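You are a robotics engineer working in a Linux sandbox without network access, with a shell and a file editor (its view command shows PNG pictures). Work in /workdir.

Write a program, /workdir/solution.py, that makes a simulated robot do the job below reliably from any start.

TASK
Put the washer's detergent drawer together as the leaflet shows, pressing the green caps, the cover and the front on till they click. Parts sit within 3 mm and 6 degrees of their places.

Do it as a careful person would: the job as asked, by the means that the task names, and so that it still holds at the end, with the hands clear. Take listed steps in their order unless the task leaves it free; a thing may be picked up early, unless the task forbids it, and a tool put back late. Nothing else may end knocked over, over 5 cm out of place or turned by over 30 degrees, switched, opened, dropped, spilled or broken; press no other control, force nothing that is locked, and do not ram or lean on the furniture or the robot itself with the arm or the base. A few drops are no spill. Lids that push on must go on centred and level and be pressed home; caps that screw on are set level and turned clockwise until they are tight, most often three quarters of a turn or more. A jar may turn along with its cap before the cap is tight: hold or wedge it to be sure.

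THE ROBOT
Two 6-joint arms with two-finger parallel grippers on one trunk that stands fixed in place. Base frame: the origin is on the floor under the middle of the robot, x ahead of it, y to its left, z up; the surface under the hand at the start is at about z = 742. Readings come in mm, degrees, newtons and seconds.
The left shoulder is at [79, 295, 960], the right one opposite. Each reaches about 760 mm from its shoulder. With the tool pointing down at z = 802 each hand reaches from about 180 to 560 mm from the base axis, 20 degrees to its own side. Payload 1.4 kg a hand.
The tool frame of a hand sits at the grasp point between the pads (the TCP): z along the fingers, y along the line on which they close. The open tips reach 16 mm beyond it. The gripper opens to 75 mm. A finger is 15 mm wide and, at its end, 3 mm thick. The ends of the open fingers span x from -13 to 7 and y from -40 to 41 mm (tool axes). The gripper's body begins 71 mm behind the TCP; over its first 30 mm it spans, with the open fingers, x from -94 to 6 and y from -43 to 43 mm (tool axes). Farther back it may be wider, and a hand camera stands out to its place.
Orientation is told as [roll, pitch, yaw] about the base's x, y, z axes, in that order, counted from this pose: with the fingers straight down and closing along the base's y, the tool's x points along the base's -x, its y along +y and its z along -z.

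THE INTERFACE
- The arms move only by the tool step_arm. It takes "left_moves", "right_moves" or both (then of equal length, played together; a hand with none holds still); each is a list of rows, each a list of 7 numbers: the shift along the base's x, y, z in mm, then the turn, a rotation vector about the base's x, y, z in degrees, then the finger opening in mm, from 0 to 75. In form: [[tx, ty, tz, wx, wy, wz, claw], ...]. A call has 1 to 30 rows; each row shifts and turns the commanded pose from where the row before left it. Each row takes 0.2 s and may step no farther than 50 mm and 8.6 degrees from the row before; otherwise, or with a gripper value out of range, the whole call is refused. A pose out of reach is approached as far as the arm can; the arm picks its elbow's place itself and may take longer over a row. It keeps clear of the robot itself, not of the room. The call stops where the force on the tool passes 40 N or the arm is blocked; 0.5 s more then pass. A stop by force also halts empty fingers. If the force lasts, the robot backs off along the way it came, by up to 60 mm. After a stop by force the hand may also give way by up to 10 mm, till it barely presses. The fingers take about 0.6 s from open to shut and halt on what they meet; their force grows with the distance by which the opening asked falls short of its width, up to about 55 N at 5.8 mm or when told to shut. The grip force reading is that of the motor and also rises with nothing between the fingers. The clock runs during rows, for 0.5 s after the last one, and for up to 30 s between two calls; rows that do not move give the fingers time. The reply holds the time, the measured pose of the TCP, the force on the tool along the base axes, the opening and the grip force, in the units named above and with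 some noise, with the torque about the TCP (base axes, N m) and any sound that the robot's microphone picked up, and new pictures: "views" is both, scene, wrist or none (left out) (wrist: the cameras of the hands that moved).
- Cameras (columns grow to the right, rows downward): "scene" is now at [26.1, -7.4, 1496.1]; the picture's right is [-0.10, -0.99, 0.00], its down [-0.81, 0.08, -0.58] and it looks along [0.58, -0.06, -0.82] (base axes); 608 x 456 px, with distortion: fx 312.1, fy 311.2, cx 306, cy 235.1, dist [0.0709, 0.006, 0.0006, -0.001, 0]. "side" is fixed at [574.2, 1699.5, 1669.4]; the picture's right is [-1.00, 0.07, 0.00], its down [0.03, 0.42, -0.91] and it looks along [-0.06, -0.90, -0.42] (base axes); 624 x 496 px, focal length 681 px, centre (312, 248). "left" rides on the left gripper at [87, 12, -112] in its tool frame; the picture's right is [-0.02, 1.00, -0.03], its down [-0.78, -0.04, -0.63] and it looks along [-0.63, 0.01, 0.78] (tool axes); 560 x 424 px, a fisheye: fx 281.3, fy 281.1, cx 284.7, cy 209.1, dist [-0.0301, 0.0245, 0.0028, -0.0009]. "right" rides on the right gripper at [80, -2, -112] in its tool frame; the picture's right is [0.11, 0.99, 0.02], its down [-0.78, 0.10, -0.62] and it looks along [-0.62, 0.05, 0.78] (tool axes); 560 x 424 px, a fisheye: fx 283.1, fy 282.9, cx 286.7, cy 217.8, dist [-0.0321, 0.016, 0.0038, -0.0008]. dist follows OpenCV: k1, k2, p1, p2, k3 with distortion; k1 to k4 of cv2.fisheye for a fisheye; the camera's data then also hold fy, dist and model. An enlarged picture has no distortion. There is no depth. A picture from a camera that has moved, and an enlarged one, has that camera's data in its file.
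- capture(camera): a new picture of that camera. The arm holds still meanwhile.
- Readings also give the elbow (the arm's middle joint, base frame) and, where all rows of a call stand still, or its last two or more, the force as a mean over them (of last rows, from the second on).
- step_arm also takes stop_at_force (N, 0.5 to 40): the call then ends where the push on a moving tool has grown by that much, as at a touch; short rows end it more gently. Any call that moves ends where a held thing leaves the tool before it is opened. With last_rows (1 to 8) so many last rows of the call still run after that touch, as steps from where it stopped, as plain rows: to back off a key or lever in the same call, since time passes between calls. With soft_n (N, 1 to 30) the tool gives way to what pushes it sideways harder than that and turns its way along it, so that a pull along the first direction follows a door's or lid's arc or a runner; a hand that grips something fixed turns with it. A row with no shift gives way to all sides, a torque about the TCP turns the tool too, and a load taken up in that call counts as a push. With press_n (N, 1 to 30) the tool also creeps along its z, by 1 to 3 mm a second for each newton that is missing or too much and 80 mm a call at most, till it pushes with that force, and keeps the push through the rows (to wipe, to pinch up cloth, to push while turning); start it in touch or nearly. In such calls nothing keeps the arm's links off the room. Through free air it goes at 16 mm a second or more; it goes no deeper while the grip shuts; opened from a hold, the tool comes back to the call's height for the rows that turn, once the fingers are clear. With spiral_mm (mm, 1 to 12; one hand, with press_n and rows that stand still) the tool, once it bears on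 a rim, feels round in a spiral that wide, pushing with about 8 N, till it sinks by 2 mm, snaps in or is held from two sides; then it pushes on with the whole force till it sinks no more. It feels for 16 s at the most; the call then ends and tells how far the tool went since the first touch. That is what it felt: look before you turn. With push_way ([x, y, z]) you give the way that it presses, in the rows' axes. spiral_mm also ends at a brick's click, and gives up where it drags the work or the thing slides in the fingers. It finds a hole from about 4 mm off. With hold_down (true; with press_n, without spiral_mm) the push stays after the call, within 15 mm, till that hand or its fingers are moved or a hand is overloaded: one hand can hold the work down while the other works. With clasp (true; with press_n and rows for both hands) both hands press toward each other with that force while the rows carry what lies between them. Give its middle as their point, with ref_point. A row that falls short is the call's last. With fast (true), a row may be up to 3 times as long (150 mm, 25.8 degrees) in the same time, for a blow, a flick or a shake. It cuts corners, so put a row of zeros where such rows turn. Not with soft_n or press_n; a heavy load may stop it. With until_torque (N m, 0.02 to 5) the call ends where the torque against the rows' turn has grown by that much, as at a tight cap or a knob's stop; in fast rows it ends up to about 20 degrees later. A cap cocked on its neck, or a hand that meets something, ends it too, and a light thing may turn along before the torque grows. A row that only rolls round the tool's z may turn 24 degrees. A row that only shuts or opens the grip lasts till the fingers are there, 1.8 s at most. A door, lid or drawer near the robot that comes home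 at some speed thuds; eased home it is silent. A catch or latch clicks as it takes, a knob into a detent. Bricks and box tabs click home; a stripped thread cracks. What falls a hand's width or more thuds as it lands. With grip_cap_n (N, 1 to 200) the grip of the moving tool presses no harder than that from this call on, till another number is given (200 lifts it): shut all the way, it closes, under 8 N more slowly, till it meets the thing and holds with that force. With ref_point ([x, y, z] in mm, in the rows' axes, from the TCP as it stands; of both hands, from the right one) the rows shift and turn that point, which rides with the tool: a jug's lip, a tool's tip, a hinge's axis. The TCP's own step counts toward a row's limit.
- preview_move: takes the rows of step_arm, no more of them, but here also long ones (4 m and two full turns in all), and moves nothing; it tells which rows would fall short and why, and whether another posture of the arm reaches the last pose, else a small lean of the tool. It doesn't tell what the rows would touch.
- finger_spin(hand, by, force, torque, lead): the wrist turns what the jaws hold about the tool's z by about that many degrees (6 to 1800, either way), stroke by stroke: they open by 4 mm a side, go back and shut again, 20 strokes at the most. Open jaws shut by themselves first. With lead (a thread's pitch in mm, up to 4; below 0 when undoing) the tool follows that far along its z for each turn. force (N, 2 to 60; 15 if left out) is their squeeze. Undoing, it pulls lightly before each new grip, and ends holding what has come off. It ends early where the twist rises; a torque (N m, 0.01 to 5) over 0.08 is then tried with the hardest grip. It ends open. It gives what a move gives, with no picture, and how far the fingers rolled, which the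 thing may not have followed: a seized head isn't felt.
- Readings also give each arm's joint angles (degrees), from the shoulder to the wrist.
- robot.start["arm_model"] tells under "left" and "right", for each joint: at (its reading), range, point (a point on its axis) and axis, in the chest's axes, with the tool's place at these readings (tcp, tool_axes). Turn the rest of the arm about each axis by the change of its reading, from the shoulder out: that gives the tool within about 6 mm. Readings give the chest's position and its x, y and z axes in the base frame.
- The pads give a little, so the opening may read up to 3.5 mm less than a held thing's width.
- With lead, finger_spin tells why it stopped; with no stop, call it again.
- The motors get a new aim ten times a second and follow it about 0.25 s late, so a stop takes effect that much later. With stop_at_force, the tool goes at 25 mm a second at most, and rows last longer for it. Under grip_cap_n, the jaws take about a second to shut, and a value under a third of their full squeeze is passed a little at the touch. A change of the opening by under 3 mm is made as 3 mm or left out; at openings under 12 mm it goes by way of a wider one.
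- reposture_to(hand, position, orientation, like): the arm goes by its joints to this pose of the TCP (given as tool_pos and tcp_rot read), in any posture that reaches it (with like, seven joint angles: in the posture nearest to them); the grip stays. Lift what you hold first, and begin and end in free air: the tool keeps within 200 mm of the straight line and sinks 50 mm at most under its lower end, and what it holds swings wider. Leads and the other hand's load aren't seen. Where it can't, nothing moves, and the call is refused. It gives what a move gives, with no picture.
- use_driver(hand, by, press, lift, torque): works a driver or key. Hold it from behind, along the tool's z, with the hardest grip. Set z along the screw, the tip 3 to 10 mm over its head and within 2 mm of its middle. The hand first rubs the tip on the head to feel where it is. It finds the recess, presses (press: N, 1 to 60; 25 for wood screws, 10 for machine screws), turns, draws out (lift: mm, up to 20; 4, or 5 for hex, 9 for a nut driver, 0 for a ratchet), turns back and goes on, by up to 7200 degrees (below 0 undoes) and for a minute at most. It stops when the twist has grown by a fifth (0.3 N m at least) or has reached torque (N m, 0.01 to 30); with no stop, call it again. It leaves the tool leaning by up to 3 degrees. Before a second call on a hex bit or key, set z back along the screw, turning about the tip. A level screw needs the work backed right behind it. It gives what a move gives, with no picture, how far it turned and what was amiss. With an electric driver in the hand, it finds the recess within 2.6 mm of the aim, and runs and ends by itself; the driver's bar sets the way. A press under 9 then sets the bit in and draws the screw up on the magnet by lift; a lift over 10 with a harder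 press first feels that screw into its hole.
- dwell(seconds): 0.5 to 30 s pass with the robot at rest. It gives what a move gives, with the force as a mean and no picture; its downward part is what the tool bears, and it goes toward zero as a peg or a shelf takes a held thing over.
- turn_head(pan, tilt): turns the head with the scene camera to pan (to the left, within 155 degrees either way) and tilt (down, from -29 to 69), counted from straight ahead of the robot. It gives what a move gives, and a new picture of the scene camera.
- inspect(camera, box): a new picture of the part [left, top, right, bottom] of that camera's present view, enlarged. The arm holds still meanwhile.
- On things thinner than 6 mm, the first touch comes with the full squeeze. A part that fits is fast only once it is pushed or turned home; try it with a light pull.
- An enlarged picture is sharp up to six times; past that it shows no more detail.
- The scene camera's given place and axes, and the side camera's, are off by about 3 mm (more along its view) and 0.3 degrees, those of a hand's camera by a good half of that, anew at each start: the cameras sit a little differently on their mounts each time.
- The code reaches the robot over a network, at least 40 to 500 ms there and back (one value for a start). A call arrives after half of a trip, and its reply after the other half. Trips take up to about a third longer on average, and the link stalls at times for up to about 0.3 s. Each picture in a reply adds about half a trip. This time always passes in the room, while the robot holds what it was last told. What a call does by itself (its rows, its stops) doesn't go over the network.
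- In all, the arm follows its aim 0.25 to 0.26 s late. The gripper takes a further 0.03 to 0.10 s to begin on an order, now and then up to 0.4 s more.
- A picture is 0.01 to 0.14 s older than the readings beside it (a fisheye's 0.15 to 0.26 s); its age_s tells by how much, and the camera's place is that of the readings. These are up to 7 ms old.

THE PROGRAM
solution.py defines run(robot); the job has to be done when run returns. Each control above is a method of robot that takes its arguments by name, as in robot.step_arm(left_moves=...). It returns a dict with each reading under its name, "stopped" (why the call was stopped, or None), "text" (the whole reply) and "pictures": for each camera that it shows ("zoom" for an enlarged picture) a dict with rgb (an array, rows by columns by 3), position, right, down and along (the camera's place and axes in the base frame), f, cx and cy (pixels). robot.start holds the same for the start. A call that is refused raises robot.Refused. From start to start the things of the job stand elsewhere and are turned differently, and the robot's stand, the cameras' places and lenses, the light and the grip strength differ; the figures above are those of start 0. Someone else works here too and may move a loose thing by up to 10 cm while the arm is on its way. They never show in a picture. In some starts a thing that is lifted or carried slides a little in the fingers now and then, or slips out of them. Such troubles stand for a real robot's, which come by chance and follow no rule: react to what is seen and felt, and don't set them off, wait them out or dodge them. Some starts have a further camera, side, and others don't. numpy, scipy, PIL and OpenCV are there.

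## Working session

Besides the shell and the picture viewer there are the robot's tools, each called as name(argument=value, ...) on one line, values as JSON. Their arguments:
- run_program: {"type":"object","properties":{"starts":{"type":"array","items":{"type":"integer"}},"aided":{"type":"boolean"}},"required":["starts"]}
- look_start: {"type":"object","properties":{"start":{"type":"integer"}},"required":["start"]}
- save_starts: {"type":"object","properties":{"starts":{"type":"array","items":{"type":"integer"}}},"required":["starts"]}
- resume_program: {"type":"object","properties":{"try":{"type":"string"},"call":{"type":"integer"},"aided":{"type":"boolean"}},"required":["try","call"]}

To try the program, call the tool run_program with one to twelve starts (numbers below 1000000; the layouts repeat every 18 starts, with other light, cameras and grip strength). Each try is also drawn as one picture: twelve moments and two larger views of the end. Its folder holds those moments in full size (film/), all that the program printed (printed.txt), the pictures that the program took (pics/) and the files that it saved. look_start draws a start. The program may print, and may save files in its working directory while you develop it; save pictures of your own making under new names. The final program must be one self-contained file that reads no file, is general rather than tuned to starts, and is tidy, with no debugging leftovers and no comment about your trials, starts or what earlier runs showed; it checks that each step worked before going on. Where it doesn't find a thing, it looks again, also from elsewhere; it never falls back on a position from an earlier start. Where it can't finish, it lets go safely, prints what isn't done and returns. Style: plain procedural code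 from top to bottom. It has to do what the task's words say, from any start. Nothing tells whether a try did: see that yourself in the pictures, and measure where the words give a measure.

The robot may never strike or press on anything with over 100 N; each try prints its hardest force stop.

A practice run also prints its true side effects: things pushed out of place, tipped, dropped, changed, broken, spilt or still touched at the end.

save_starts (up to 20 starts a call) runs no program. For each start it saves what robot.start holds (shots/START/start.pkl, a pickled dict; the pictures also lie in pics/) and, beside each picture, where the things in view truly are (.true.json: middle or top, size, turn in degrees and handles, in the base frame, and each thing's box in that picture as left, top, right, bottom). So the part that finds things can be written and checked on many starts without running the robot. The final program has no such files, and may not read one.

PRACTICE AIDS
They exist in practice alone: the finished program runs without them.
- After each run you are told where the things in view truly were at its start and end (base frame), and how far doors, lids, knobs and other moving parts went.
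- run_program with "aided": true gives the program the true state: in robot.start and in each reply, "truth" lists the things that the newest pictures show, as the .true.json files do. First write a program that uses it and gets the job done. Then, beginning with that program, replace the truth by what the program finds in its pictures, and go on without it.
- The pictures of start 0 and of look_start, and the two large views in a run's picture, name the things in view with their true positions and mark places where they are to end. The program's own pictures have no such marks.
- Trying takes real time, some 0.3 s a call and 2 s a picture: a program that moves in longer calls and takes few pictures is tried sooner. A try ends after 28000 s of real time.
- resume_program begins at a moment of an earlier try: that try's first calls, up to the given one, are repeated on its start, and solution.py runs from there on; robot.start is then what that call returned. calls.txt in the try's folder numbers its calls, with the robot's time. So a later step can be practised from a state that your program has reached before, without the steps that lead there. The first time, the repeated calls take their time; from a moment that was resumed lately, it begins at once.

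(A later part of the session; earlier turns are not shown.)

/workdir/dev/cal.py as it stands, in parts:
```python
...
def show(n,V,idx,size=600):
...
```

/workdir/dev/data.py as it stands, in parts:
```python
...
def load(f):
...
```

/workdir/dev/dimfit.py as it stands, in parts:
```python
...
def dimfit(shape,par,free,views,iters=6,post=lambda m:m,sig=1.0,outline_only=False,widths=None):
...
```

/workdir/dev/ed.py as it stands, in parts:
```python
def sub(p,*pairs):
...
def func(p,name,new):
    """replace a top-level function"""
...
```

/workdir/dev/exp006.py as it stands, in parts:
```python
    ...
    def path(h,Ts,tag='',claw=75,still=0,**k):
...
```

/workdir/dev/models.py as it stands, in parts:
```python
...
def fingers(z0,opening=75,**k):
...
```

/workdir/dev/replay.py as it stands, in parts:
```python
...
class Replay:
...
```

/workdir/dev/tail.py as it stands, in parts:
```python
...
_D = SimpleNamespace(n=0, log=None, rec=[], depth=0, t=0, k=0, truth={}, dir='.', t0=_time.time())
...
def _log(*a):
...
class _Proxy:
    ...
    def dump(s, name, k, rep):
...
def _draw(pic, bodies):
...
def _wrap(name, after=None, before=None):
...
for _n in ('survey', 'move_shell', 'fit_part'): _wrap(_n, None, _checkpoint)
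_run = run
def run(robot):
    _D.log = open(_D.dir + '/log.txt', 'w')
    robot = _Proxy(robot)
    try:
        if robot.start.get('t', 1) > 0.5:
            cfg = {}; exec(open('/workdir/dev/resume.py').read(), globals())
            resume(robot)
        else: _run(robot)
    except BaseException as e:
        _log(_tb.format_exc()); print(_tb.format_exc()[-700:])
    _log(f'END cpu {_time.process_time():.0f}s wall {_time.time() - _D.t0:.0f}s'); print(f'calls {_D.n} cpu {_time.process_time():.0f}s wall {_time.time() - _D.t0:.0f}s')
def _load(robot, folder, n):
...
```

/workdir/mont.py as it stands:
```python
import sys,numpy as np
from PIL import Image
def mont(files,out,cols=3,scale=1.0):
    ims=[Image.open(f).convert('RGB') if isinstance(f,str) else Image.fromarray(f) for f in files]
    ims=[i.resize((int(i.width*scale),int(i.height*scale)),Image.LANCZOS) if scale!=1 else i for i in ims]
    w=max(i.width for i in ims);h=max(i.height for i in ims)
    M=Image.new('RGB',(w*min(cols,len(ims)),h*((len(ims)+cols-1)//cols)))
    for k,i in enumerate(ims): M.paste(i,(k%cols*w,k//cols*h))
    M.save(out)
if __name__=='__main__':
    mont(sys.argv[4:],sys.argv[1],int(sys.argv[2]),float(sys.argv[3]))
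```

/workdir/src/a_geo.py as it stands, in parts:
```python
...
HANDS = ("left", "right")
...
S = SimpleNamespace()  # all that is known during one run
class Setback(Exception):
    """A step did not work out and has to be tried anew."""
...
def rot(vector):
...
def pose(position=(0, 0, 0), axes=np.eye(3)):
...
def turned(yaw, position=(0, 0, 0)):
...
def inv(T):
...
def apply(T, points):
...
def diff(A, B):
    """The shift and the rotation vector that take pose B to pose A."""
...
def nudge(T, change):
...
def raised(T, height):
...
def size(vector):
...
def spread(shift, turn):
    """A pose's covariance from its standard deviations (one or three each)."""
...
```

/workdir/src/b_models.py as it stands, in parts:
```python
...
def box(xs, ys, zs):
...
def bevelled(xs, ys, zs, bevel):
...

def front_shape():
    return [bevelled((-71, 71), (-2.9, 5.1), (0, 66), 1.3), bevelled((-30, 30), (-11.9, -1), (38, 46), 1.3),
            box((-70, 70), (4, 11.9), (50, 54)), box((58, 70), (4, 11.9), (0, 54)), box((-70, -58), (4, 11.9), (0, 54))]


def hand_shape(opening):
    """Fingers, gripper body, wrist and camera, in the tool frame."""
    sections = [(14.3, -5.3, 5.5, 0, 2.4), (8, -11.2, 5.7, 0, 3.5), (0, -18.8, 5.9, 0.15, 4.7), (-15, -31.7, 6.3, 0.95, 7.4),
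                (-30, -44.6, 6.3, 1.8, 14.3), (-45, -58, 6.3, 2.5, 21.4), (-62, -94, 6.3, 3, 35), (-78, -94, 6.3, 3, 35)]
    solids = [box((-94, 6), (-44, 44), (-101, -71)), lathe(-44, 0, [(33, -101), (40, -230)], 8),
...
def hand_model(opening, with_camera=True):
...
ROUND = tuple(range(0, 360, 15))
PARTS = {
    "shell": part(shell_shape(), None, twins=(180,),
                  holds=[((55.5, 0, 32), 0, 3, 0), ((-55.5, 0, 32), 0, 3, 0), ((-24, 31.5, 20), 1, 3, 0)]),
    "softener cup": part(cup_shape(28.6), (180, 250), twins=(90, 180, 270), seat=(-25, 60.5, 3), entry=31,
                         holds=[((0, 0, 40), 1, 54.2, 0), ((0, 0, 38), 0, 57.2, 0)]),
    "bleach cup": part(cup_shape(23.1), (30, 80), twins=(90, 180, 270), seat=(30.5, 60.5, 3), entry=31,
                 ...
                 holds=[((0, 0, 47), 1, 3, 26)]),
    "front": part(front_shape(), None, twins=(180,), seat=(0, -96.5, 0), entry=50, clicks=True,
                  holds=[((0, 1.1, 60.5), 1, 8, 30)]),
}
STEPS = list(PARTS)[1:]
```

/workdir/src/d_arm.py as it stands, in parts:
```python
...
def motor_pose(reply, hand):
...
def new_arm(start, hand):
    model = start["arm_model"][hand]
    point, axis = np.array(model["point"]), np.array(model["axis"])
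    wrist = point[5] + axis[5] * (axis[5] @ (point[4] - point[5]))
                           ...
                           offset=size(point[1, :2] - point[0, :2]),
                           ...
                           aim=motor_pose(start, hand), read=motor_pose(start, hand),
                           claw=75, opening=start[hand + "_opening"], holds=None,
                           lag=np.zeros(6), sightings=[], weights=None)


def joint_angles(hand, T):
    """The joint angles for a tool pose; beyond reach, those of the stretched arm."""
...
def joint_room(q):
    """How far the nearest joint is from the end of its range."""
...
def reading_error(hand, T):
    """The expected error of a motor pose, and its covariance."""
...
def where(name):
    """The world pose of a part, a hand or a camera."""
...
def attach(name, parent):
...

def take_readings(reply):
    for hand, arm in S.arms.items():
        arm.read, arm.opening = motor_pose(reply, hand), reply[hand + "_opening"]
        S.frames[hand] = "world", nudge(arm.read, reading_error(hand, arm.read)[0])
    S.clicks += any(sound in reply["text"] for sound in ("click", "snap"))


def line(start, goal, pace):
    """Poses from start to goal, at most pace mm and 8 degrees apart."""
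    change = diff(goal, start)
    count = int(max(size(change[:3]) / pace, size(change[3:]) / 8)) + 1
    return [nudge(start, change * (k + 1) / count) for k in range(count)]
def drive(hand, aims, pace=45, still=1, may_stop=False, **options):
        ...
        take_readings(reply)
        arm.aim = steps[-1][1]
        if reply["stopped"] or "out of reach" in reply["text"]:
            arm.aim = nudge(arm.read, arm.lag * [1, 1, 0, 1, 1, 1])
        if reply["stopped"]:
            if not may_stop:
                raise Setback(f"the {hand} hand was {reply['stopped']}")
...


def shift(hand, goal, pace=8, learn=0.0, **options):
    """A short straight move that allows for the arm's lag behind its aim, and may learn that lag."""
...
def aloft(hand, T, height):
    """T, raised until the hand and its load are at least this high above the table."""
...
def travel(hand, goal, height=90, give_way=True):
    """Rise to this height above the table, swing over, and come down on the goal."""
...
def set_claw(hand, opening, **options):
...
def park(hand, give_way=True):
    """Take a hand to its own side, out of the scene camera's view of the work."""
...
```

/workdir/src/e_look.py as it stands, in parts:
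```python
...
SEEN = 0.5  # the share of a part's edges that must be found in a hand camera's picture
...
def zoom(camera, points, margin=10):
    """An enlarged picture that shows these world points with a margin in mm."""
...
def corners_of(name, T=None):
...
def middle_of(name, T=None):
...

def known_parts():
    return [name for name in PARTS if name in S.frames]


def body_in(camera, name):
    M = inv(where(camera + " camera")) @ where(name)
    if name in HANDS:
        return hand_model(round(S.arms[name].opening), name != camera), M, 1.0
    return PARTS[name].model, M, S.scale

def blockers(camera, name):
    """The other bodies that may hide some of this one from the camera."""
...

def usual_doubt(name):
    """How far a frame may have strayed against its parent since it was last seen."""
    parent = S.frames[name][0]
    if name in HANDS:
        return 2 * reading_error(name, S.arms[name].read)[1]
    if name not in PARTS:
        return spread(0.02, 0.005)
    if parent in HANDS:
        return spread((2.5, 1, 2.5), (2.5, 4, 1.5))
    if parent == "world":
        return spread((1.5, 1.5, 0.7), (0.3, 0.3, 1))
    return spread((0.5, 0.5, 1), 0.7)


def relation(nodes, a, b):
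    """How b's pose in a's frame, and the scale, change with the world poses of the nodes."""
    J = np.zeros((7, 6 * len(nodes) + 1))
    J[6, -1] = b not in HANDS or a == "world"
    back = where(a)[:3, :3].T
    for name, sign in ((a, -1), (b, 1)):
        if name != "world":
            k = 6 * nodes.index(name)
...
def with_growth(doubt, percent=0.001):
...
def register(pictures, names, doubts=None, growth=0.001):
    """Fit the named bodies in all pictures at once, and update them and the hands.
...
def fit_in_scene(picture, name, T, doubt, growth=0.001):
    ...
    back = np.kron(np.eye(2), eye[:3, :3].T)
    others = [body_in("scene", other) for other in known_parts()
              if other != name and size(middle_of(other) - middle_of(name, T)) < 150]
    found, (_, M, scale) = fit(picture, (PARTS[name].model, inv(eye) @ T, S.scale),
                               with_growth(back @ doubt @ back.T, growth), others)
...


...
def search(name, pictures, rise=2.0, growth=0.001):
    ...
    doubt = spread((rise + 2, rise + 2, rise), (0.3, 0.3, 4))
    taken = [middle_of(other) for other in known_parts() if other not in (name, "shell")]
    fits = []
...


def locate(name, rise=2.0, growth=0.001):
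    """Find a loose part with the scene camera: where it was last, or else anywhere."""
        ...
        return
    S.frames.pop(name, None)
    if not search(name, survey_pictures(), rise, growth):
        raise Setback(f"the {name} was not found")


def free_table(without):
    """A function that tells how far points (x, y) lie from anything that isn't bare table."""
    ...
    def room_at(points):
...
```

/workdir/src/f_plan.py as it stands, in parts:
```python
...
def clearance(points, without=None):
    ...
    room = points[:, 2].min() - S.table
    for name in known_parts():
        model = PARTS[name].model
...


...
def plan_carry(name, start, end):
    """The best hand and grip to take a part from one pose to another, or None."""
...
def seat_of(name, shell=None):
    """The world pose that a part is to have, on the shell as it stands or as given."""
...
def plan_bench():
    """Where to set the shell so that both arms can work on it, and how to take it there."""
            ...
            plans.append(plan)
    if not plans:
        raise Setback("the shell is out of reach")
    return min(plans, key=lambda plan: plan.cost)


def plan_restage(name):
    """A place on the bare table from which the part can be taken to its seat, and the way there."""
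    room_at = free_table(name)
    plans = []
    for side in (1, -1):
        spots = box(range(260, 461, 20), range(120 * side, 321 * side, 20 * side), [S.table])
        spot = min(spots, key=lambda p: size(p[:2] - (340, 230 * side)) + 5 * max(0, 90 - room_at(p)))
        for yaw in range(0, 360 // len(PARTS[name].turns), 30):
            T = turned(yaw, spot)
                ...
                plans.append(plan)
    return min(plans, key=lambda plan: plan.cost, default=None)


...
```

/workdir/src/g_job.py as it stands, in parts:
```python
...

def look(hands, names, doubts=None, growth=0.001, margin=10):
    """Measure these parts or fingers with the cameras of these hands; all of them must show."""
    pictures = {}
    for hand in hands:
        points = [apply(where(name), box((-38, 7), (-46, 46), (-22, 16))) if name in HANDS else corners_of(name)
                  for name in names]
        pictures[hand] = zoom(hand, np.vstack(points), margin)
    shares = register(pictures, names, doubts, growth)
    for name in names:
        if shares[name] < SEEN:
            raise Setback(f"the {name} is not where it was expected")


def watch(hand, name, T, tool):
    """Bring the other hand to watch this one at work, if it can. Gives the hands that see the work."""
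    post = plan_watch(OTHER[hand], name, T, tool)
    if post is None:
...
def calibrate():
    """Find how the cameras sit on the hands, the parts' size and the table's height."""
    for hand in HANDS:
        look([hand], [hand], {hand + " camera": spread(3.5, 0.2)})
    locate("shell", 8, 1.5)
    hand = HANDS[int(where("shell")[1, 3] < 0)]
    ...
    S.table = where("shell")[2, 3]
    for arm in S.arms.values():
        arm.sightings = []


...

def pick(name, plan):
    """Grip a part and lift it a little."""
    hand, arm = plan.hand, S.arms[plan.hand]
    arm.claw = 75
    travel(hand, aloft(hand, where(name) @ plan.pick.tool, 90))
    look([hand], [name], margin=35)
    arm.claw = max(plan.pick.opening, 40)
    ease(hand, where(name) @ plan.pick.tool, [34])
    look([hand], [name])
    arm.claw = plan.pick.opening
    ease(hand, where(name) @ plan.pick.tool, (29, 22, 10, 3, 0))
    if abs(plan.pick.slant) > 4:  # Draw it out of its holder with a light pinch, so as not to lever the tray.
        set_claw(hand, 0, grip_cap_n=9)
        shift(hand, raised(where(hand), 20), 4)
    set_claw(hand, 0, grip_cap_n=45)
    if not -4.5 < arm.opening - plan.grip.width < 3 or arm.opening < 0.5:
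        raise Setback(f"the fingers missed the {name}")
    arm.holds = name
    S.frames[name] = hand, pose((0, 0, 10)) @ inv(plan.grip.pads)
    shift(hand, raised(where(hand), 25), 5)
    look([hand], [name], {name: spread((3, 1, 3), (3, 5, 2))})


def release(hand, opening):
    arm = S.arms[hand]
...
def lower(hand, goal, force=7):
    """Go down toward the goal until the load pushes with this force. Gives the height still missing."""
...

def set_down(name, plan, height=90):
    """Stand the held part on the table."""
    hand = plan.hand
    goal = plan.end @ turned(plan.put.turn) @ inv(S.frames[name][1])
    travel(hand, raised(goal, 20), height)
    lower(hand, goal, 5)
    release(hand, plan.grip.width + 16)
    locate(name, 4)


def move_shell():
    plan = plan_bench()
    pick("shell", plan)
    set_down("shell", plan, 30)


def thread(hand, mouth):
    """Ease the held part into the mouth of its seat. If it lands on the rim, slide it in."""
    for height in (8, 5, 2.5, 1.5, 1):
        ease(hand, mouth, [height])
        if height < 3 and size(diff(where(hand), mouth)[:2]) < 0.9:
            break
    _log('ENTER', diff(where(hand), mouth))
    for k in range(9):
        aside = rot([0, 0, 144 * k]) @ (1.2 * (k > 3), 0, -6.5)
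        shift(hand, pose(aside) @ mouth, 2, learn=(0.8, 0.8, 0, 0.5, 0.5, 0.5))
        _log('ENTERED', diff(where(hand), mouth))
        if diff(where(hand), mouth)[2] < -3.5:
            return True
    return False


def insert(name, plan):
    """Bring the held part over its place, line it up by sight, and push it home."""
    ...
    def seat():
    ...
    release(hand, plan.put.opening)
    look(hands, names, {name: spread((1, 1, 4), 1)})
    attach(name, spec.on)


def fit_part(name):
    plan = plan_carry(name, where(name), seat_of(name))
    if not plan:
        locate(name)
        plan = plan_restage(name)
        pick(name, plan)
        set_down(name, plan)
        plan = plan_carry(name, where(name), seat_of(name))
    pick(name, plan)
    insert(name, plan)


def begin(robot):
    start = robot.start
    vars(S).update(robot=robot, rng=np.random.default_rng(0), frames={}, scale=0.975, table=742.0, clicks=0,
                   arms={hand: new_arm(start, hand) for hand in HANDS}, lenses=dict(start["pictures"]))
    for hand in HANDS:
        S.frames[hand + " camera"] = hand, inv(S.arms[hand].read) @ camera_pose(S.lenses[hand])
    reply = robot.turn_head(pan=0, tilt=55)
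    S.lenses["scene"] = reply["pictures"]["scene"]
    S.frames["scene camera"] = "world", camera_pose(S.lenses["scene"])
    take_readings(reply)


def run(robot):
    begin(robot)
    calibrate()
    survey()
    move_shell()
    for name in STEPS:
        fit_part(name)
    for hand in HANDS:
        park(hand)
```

View /tmp/a.png

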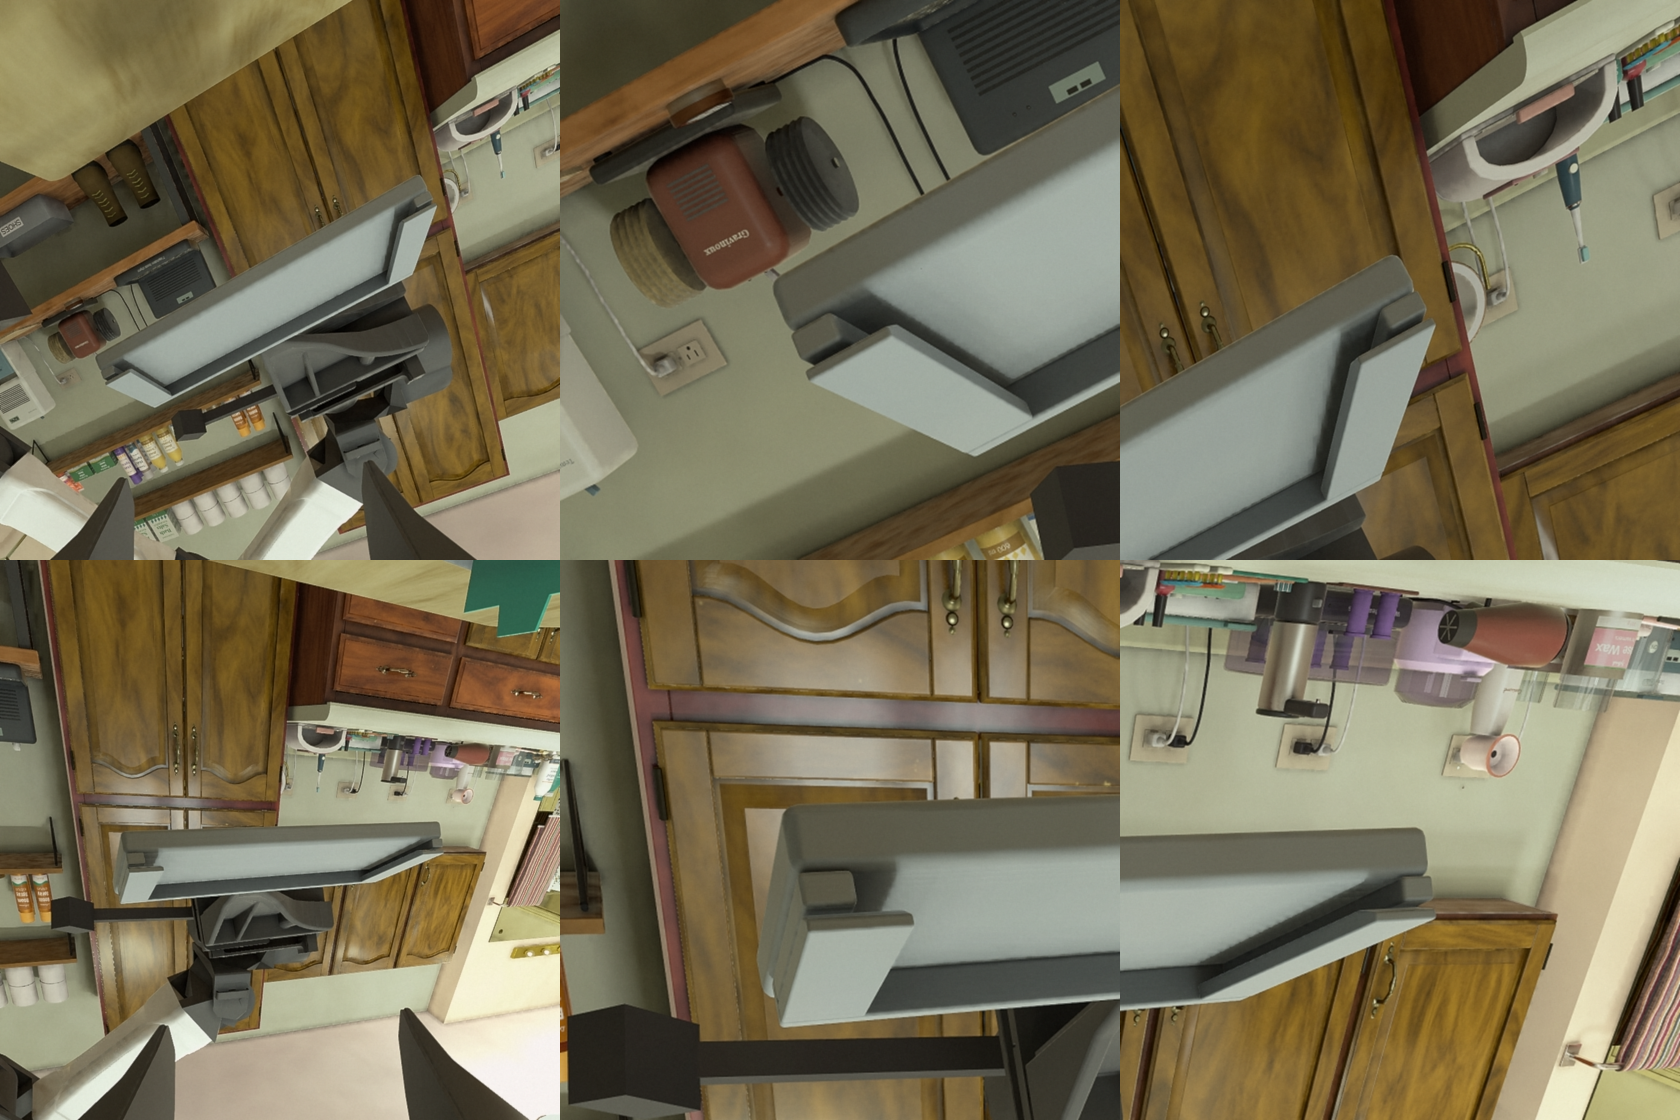

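```bash
cd /workdir && cat > dev/t_front.py <<'EOF'
from dimfit import *
import pickle
S.rng=np.random.default_rng(0)
par=dict(px=71,py0=-2.9,py1=5.1,h=66,pb=1.0,sx0=64.8,sx1=70,ly0=9.4,ly1=11.9,lx0=58,bz0=50,bz1=54,lb=.3,sb=.6)
def bev(xs,ys,zs,b):
    x,y,z=[(min(v)+b,max(v)-b) for v in (xs,ys,zs)]
    return np.vstack([box(sorted(xs), y, z), box(x, ys, z), box(x, y, zs)])
def shape(p):
    s=[bev((-p['px'],p['px']),(p['py0'],p['py1']),(0,p['h']),p['pb']),bevelled((-30, 30), (-11.9, -1), (38, 46), 1.3),box((-p['sx1'],p['sx1']),(4,p['ly1']),(p['bz0'],p['bz1']))]
    for k in(-1,1):
        s+=[box((k*p['sx0'],k*p['sx1']),(p['py1'],p['ly0']),(0,p['bz0'])),box((k*p['lx0'],k*p['sx1']),(p['ly0'],p['ly1']),(0,p['bz0']))]
    return s
shots=pickle.load(open('/workdir/runs/015_start1/shots.pkl','rb'))
views=[dict(pic=p,M=M,scale=.994,doubt=with_growth(spread(.3,.1) if i%3 else spread(2,1)),others=[(hand_model(7),H,1.)]) for i,(p,M,H,o) in enumerate(shots)]
par=dimfit(shape,par,[k for k in par if k not in('py1','px','lb','sb')],views,8)
from mont import mont
mont([X._draw(v['pic'],[(v['body'],v['others'])]) for v in views[1:3]+views[4:6]],'/tmp/m1.png',2,.9)
EOF
cd dev && python3 t_front.py
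```

```text
0 found 0.851
1 found 0.881
2 found 0.874
3 found 0.857
4 found 0.850
5 found 0.850
6 found 0.849
7 found 0.849
{'py0': (-3.0, 0.11), 'h': (66.26, 0.3), 'pb': (1.5, 0.14), 'sx0': (64.43, 0.17), 'sx1': (70.43, 0.08), 'ly0': (8.95, 0.11), 'ly1': (11.69, 0.09), 'lx0': (58.27, 0.07), 'bz0': (49.16, 0.15), 'bz1': (53.25, 0.18)}
```

View /tmp/m1.png

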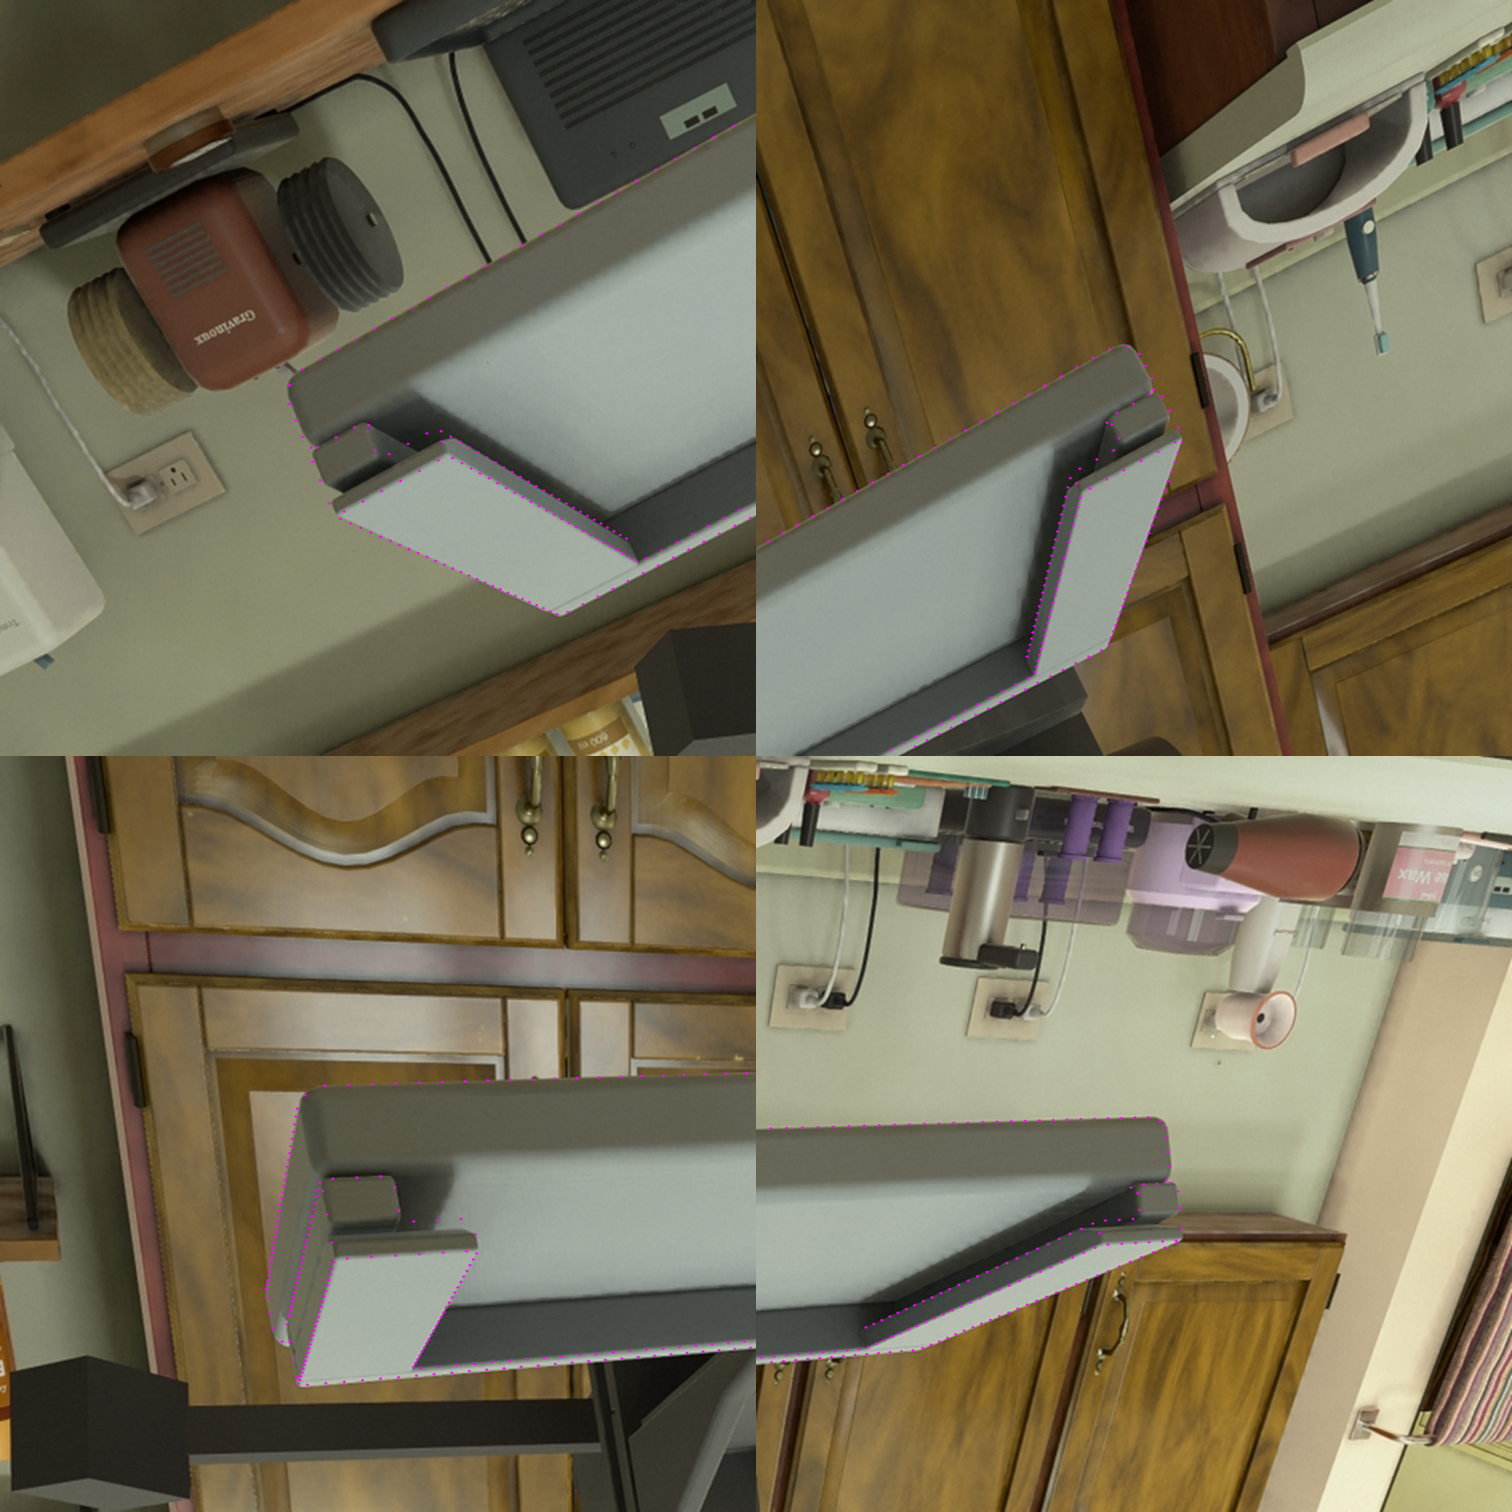

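```bash
cd /workdir && cat > dev/t_front.py <<'EOF'
from dimfit import *
import pickle, replay, os
S.rng=np.random.default_rng(0)
extra=[]
if not os.path.exists('/tmp/fv.pkl'):
    reg=X.register
    def r2(pictures,names,*a,**k):
        r=reg(pictures,names,*a,**k)
        if 'front' in names:
            for c,p in pictures.items(): extra.append(dict(pic=p,M=body_in(c,'front')[1],scale=.994,doubt=with_growth(spread(1,.5)),others=blockers(c,'front')))
        return r
    X.register=r2; X._D.log=open('/tmp/l.txt','w')
    try:
        X._load(X._Proxy(replay.Replay('014')),'011_start1',256)
        for n in STEPS[6:]: X.fit_part(n)
    except (replay.Done,Setback) as e: print(e)
    pickle.dump(extra,open('/tmp/fv.pkl','wb'))
extra=pickle.load(open('/tmp/fv.pkl','rb')); print(len(extra))
par=dict(px=71,py0=-2.9,py1=5.1,h=66,pb=1.2,sx0=64.8,sx1=70,ly0=9.4,ly1=12,lx0=58,bz0=50,bz1=54,lz=3,hx=30,hy=-11.9,hz0=38,hz1=46,by=12)
def bev(xs,ys,zs,b):
    x,y,z=[(min(v)+b,max(v)-b) for v in (xs,ys,zs)]
    return np.vstack([box(sorted(xs), y, z), box(x, ys, z), box(x, y, zs)])
def shape(p):
    s=[bev((-p['px'],p['px']),(p['py0'],p['py1']),(0,p['h']),p['pb']),bevelled((-p['hx'], p['hx']), (p['hy'], -1), (p['hz0'], p['hz1']), 1.3),box((-p['sx1'],p['sx1']),(4,p['ly1']),(p['bz0'],p['bz1']))]
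    for k in(-1,1):
        s+=[box((k*p['sx0'],k*p['sx1']),(p['py1'],p['ly0']),(0,p['bz0'])),box((k*p['lx0'],k*p['sx1']),(p['ly0'],p['ly1']),(p['lz'],p['bz0']))]
    return s
shots=pickle.load(open('/workdir/runs/015_start1/shots.pkl','rb'))
views=[dict(pic=p,M=M,scale=.994,doubt=with_growth(spread(.5,.2) if i%3 else spread(2,1)),others=[(hand_model(7),H,1.)]) for i,(p,M,H,o) in enumerate(shots)]+extra
par=dimfit(shape,par,[k for k in par if k not in('py1','px','by')],views,12,widths=[3,3,2.5,2,2,1.5,1.5,1.2,1,1,1,1],sig=1.5)
from mont import mont
mont([X._draw(v['pic'],[(v['body'],v['others'])]) for v in views[1:3]+views[4:6]+views[7:9]],'/tmp/m1.png',3,.7)
EOF
cd dev && python3 t_front.py
```

```text
the front does not go in
13
0 found 0.845
1 found 0.876
2 found 0.875
3 found 0.860
4 found 0.861
5 found 0.833
6 found 0.834
7 found 0.807
8 found 0.781
9 found 0.784
10 found 0.789
11 found 0.795
{'py0': (-2.51, 0.07), 'h': (65.79, 0.16), 'pb': (1.24, 0.1), 'sx0': (64.54, 0.17), 'sx1': (70.47, 0.06), 'ly0': (9.46, 0.08), 'ly1': (12.24, 0.05), 'lx0': (58.37, 0.06), 'bz0': (49.51, 0.12), 'bz1': (49.84, 0.12), 'lz': (-0.02, 0.11), 'hx': (28.55, 0.29), 'hy': (-11.5, 0.08), 'hz0': (36.73, 0.65), 'hz1': (46.95, 0.65)}
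```

View /tmp/m1.png

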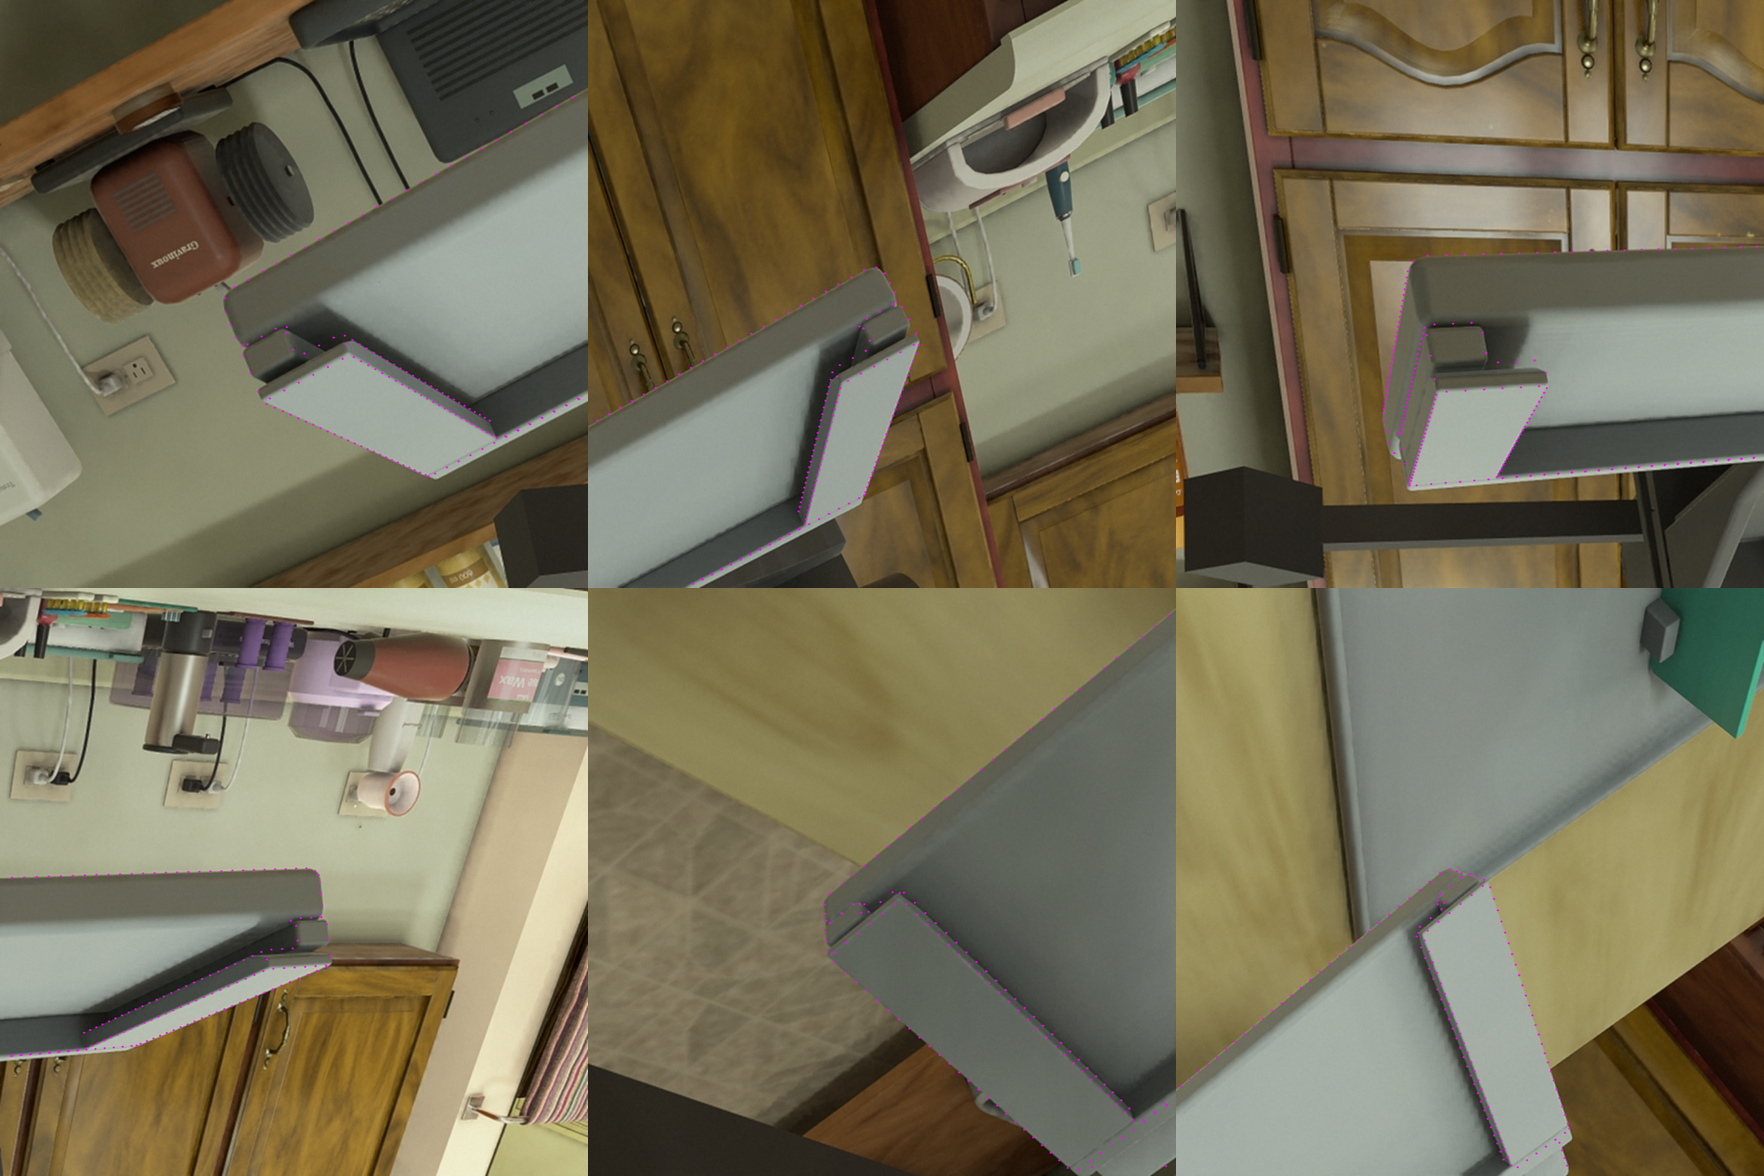

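```bash
cd /workdir && cat > /tmp/e.py <<'EOF'
import sys; sys.path.insert(0,'/workdir/dev')
from ed import *
func('b_models.py','front_shape','''
def front_shape():
    solids = [bevelled((-71, 71), (-2.8, 5.1), (0, 66), 1.3), bevelled((-29.5, 29.5), (-11.7, -1), (37.5, 46.5), 1.3),
              box((-70.4, 70.4), (4, 12.1), (49.5, 53.5))]
    for s in (-1, 1):
        solids += [box((64.5 * s, 70.4 * s), (4, 9.5), (0, 50)),
                   np.vstack([box((58.3 * s, 70.4 * s), (9.4, 12.1), (4, 50)), box((58.3 * s, 70.4 * s), (10.7, 12.1), [0])])]
    return solids
''')
sub('b_models.py','seat=(0, -96.5, 0)','seat=(0, -97.3, 0.3)','((0, 1.1, 60.5), 1, 8, 30)','((0, 1.1, 59), 1, 8, 30)')
sub('d_arm.py','''    S.clicks += any(sound in reply["text"] for sound in ("click", "snap"))
''','''    S.clicks += any(sound in reply["text"] for sound in ("click", "snap"))
    for arm in S.arms.values():
        if arm.holds and (arm.opening < arm.grasp / 2 or "left the" in (reply["stopped"] or "")):
            name, arm.holds = arm.holds, None
            attach(name, "world")
            raise Setback(f"the {name} slipped out of the fingers")
''',
'''        take_readings(reply)
        arm.aim = steps[-1][1]
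        if reply["stopped"] or "out of reach" in reply["text"]:
            arm.aim = nudge(arm.read, arm.lag * [1, 1, 0, 1, 1, 1])
''','''        arm.aim = steps[-1][1]
        if reply["stopped"] or "out of reach" in reply["text"]:
            arm.aim = nudge(motor_pose(reply, hand), arm.lag * [1, 1, 0, 1, 1, 1])
        take_readings(reply)
''','holds=None,','holds=None, grasp=0,')
func('d_arm.py','ease','''
def ease(hand, goal, heights, within=np.inf):
    """Come down on the goal in small steps, so that the aim is mended on the way."""
    for height in heights:
        shift(hand, raised(goal, height), learn=0.6)
    for _ in range(4):
        if size(diff(where(hand), raised(goal, heights[-1]))[:3] * (0.7, 0.7, 1)) > within:
            shift(hand, raised(goal, heights[-1]), learn=0.6)
''')
func('e_look.py','usual_doubt','''
def usual_doubt(name):
    """How far a frame may have strayed against its parent since it was last seen."""
    parent = S.frames[name][0]
    if name in HANDS:
        return 2 * reading_error(name, S.arms[name].read)[1]
    if name not in PARTS:
        return spread(0.02, 0.005)
    if parent in HANDS:
        return spread((3, 1, 3), (2.5, 5, 1.5))
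    if parent == "world":
        return spread((1.5, 1.5, 0.7), (0.3, 0.3, 1))
    return spread((0.5, 0.5, 1), 0.7)


def wide_doubt(name):
    """The same if it has been pushed, or has slid in the fingers."""
    if name in PARTS and S.frames[name][0] == "world":
        return spread((10, 10, 2), (0.7, 0.7, 6))
    return usual_doubt(name) * (3 if name in HANDS else 7)
''')
func('e_look.py','known_parts','''
def known_parts():
    return [name for name in PARTS if name in S.frames]


def rides_on(name, other):
    parent = S.frames[name][0]
    return parent == other or parent != "world" and rides_on(parent, other)
''')
sub('e_look.py','''    others = [body_in("scene", other) for other in known_parts()
              if other != name and size(middle_of(other) - middle_of(name, T)) < 150]
''','''    poses = {other: T @ inv(where(name)) @ where(other) if rides_on(other, name) else where(other) for other in known_parts()}
    others = [(PARTS[other].model, inv(eye) @ P, S.scale) for other, P in poses.items()
              if other != name and size(middle_of(other, P) - middle_of(name, T)) < 150]
''','''    S.frames.pop(name, None)
''','','if other not in (name, "shell")]','if other not in (name, "shell") and not rides_on(other, name)]')
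func('g_job.py','look','''
def look(hands, names, doubts=None, growth=0.001, margin=10):
    """Measure these parts or fingers with the cameras of these hands; all of them must show."""
    for _ in range(2):
        pictures = {}
        for hand in hands:
            points = [apply(where(name), box((-38, 7), (-46, 46), (-22, 16))) if name in HANDS else corners_of(name)
                      for name in names]
            pictures[hand] = zoom(hand, np.vstack(points), margin)
        missing = [name for name, share in register(pictures, names, doubts, growth).items() if share < SEEN]
        if not missing:
            return
        doubts = {**(doubts or {}), **{name: wide_doubt(name) for name in (*hands, *missing)}}
        margin += 25
    raise Setback(f"the {missing[0]} is not where it was expected")
''')
func('g_job.py','pick','''
def pick(name, plan):
    """Grip a part and lift it a little."""
    hand, arm = plan.hand, S.arms[plan.hand]
    arm.claw = 75
    travel(hand, aloft(hand, where(name) @ plan.pick.tool, 90))
    look([hand], [name], margin=35)
    arm.claw = max(plan.pick.opening, 40)
    ease(hand, where(name) @ plan.pick.tool, [34])
    look([hand], [name])
    arm.claw = plan.pick.opening
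    ease(hand, where(name) @ plan.pick.tool, (29, 22, 10, 3, 0), 1.2)
    set_claw(hand, 0, grip_cap_n=45 if plan.grip.width > 12 else 200)
    if not -4.5 < arm.opening - plan.grip.width < 3 or arm.opening < 0.5:
        set_claw(hand, plan.pick.opening, grip_cap_n=200)
        raise Setback(f"the fingers missed the {name}")
    foot = where(name)[:3, 3]
    arm.holds, arm.grasp = name, arm.opening
    S.frames[name] = hand, pose((0, 0, 10)) @ inv(plan.grip.pads)
    if abs(plan.pick.slant) > 4:  # Slanted fingers have swung its foot out: bring that back.
        shift(hand, pose((foot - where(name)[:3, 3]) * (1, 1, 0)) @ where(hand), 4)
    shift(hand, raised(where(hand), 25), 5)
    look([hand], [name])
''')
func('g_job.py','thread','''
def thread(hand, mouth):
    """Ease the held part into the mouth of its seat. If it lands on the rim, slide it in."""
    for height in (8, 5, 2.5, 1.5, 1):
        ease(hand, mouth, [height])
        if height < 3 and size(diff(where(hand), mouth)[:2]) < 0.9:
            break
    for k in range(11):
        wide = max(0, min(1, (k - 2) / 3))
        aside = np.r_[rot([0, 0, 144 * k]) @ (1.6 * wide, 0, -6.5), 0, 0, 0.7 * wide * (k % 3 - 1)]
        shift(hand, nudge(mouth, aside), 2, learn=(0.8, 0.8, 0, 0.5, 0.5, 0.5))
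        if diff(where(hand), mouth)[2] < -3.5:
            return True
    return False
''')
sub('g_job.py','''    look(hands, names, {name: spread((1, 1, 4), 1)})
    attach(name, spec.on)
''','''    look(hands, names, {name: spread((1, 1, 4), 1)})
    off = min((diff(where(name) @ turned(turn), seat_of(name)) for turn in spec.turns), key=size)
    if size(off[:3]) > 3.5 or size(off[3:5]) > 6 or spec.clicks and S.clicks == clicks:
        raise Setback(f"the {name} is not home")
    attach(name, spec.on)
''')
func('g_job.py','fit_part','''
def fit_part(name):
    plan = plan_carry(name, where(name), seat_of(name))
    if not plan:
        locate(name)
        plan = plan_restage(name)
        pick(name, plan)
        set_down(name, plan)
        raise Setback(f"the {name} had to be set down for a new grip")
    pick(name, plan)
    insert(name, plan)


def let_go():
    """Set down what the hands hold, on a bare part of the table, and take them out of the way."""
    for hand, arm in S.arms.items():
        arm.lag = np.zeros(6)
        shift(hand, aloft(hand, where(hand), 90), may_stop=True)
    for hand in HANDS:
        park(hand)
    for hand, arm in S.arms.items():
        if arm.holds:
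            set_down(arm.holds, plan_lay_aside(hand))
            park(hand)


def persist(step, *names):
    """Try a step on these parts until it works; after a setback, find them and the shell anew."""
    for attempt in range(6):
        try:
            if attempt:
                let_go()
                for name in ("shell", *names) if S.calibrated else ():
                    locate(name)
            return step(*names)
        except (Setback, S.robot.Refused) as setback:
            trouble = setback
    raise Setback(trouble)
''')
sub('g_job.py','''    for arm in S.arms.values():
        arm.sightings = []
''','''    S.calibrated = True
    for arm in S.arms.values():
        arm.sightings = []
''','''    for hand in HANDS:
        look([hand], [hand], {hand + " camera": spread(3.5, 0.2)})
''','''    for hand, arm in S.arms.items():
        arm.sightings = []
        look([hand], [hand], {hand + " camera": spread(3.5, 0.2)})
''','clicks=0,\n','clicks=0, calibrated=False,\n')
func('g_job.py','set_down','''
def set_down(name, plan, height=90):
    """Stand the held part on the table."""
    hand = plan.hand
    goal = plan.end @ turned(plan.put.turn) @ inv(S.frames[name][1])
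    travel(hand, raised(goal, 20), height)
    if lower(hand, goal, 5) > 5:
        lower(hand, goal, 12)
    release(hand, S.arms[hand].opening + 16)
''')
func('g_job.py','move_shell','''
def move_shell():
    plan = plan_bench()
    pick("shell", plan)
    set_down("shell", plan, 30)
    locate("shell", 4)
''')
func('g_job.py','run','''
def run(robot):
    begin(robot)
    to_do = list(STEPS)
    try:
        for step in (calibrate, survey, move_shell):
            persist(step)
        while to_do:
            persist(fit_part, to_do[0])
            del to_do[0]
    except Setback as setback:
        print(f"Stopped because {setback}. Not fitted: {', '.join(to_do)}.")
    try:
        let_go()
    except (Setback, robot.Refused) as setback:
        print(f"The hands may not be clear: {setback}.")
''')
sub('f_plan.py','''    return min(plans, key=lambda plan: plan.cost, default=None)
''','''    if not plans:
        raise Setback(f"the {name} cannot be gripped where it lies")
    return min(plans, key=lambda plan: plan.cost)


def plan_lay_aside(hand):
    """A place on the bare table for the part that this hand holds."""
    name = S.arms[hand].holds
    spot = bare_spot(free_table(name), np.sign(S.arms[hand].base[1]))
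    end = max((turned(yaw, spot) for yaw in ROUND), key=lambda T: joint_room(joint_angles(hand, T @ inv(S.frames[name][1]))))
    return SimpleNamespace(hand=hand, end=end, put=SimpleNamespace(turn=0))
''','''        spots = box(range(260, 461, 20), range(120 * side, 321 * side, 20 * side), [S.table])
        spot = min(spots, key=lambda p: size(p[:2] - (340, 230 * side)) + 5 * max(0, 90 - room_at(p)))
''','''        spot = bare_spot(room_at, side)
''','''def plan_restage(name):''','''def bare_spot(room_at, side):
    spots = box(range(260, 461, 20), range(120 * side, 321 * side, 20 * side), [S.table])
    return min(spots, key=lambda p: size(p[:2] - (340, 230 * side)) + 5 * max(0, 90 - room_at(p)))


def plan_restage(name):''')
sub('/workdir/dev/tail.py',"_run = run\n","""def _after_shift(r, dt, hand, goal, *a, **k):
    if getattr(_D, 'mouth', None) is not None: _D.trace.append(diff(where(hand), _D.mouth)[[0, 1, 2, 5]])
def _before_thread(hand, mouth, *a): _D.mouth = mouth; _D.trace = []
def _after_thread(r, dt, *a): _D.mouth = None; _log('THREAD', r, len(_D.trace), *[t for t in _D.trace[2:]])
_wrap('shift', _after_shift); _wrap('thread', _after_thread, _before_thread)
_wrap('ease', lambda r, dt, h, g, hs, *a: a and _log('EASED', diff(where(h), raised(g, hs[-1]))))
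_run = run
""")
EOF
python3 /tmp/e.py && cat > dev/resume.py <<'EOF'
def resume(robot):
    _load(robot,'011_start1',256); S.calibrated=True
    fit_part('front')
    let_go()
EOF
./mk.sh
```

```text
1456 solution.py
```

resume_program(try="011_start1", call=256)

```text
start 1: the program ran to its end; ended at 644 s after 42 calls; force stops 0; side effects: none; picture: runs/016_start1/film.png
truly, at the start (base frame, mm): detergent drawer shell middle [543.0, -11.0, 766.0], turned 74.0 degrees; softener cup middle [536.0, 239.0, 768.0], turned 80.0 degrees; bleach cup middle [536.0, 327.0, 768.0], turned 63.0 degrees; liquid gate middle [604.0, -218.0, 776.0], turned 87.0 degrees; powder sieve middle [453.0, 220.0, 775.0], turned 11.0 degrees; siphon cap middle [450.0, 331.0, 773.0], turned -39.0 degrees; siphon cap middle [486.0, 290.0, 773.0], turned -72.0 degrees; cup cover middle [547.0, -208.0, 759.0], turned 96.0 degrees; drawer front middle [653.0, -220.0, 778.0], turned -93.0 degrees; green t-shirt middle [573.0, 569.0, 777.0], its own corners (two of the hem, then the upper outer ends) [[493.0, 569.0, 745.0], [567.0, 591.0, 743.0], [596.0, 472.0, 742.0], [509.0, 638.0, 744.0]], the middle of its top edge [669.0, 522.0, 743.0], 17% lying open; grey panel tray middle [586.0, -217.0, 749.0], turned -93.0 degrees; grey cup tray middle [514.0, 278.0, 750.0], turned -95.0 degrees
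truly, at the end (base frame, mm): detergent drawer shell middle [352.0, 2.0, 766.0], turned 47.0 degrees; softener cup middle [290.0, 25.0, 768.0], turned 47.0 degrees; bleach cup middle [328.0, 66.0, 768.0], turned 47.0 degrees; liquid gate middle [589.0, -218.0, 776.0], turned 87.0 degrees; powder sieve middle [453.0, 220.0, 775.0], turned 11.0 degrees; siphon cap middle [320.0, 72.0, 780.0], turned -72.0 degrees; siphon cap middle [283.0, 32.0, 780.0], turned -147.0 degrees; cup cover middle [311.0, 39.0, 806.0], turned 47.0 degrees; drawer front middle [422.0, -64.0, 775.0], turned 47.0 degrees
calls 298 cpu 7s wall 85s
```

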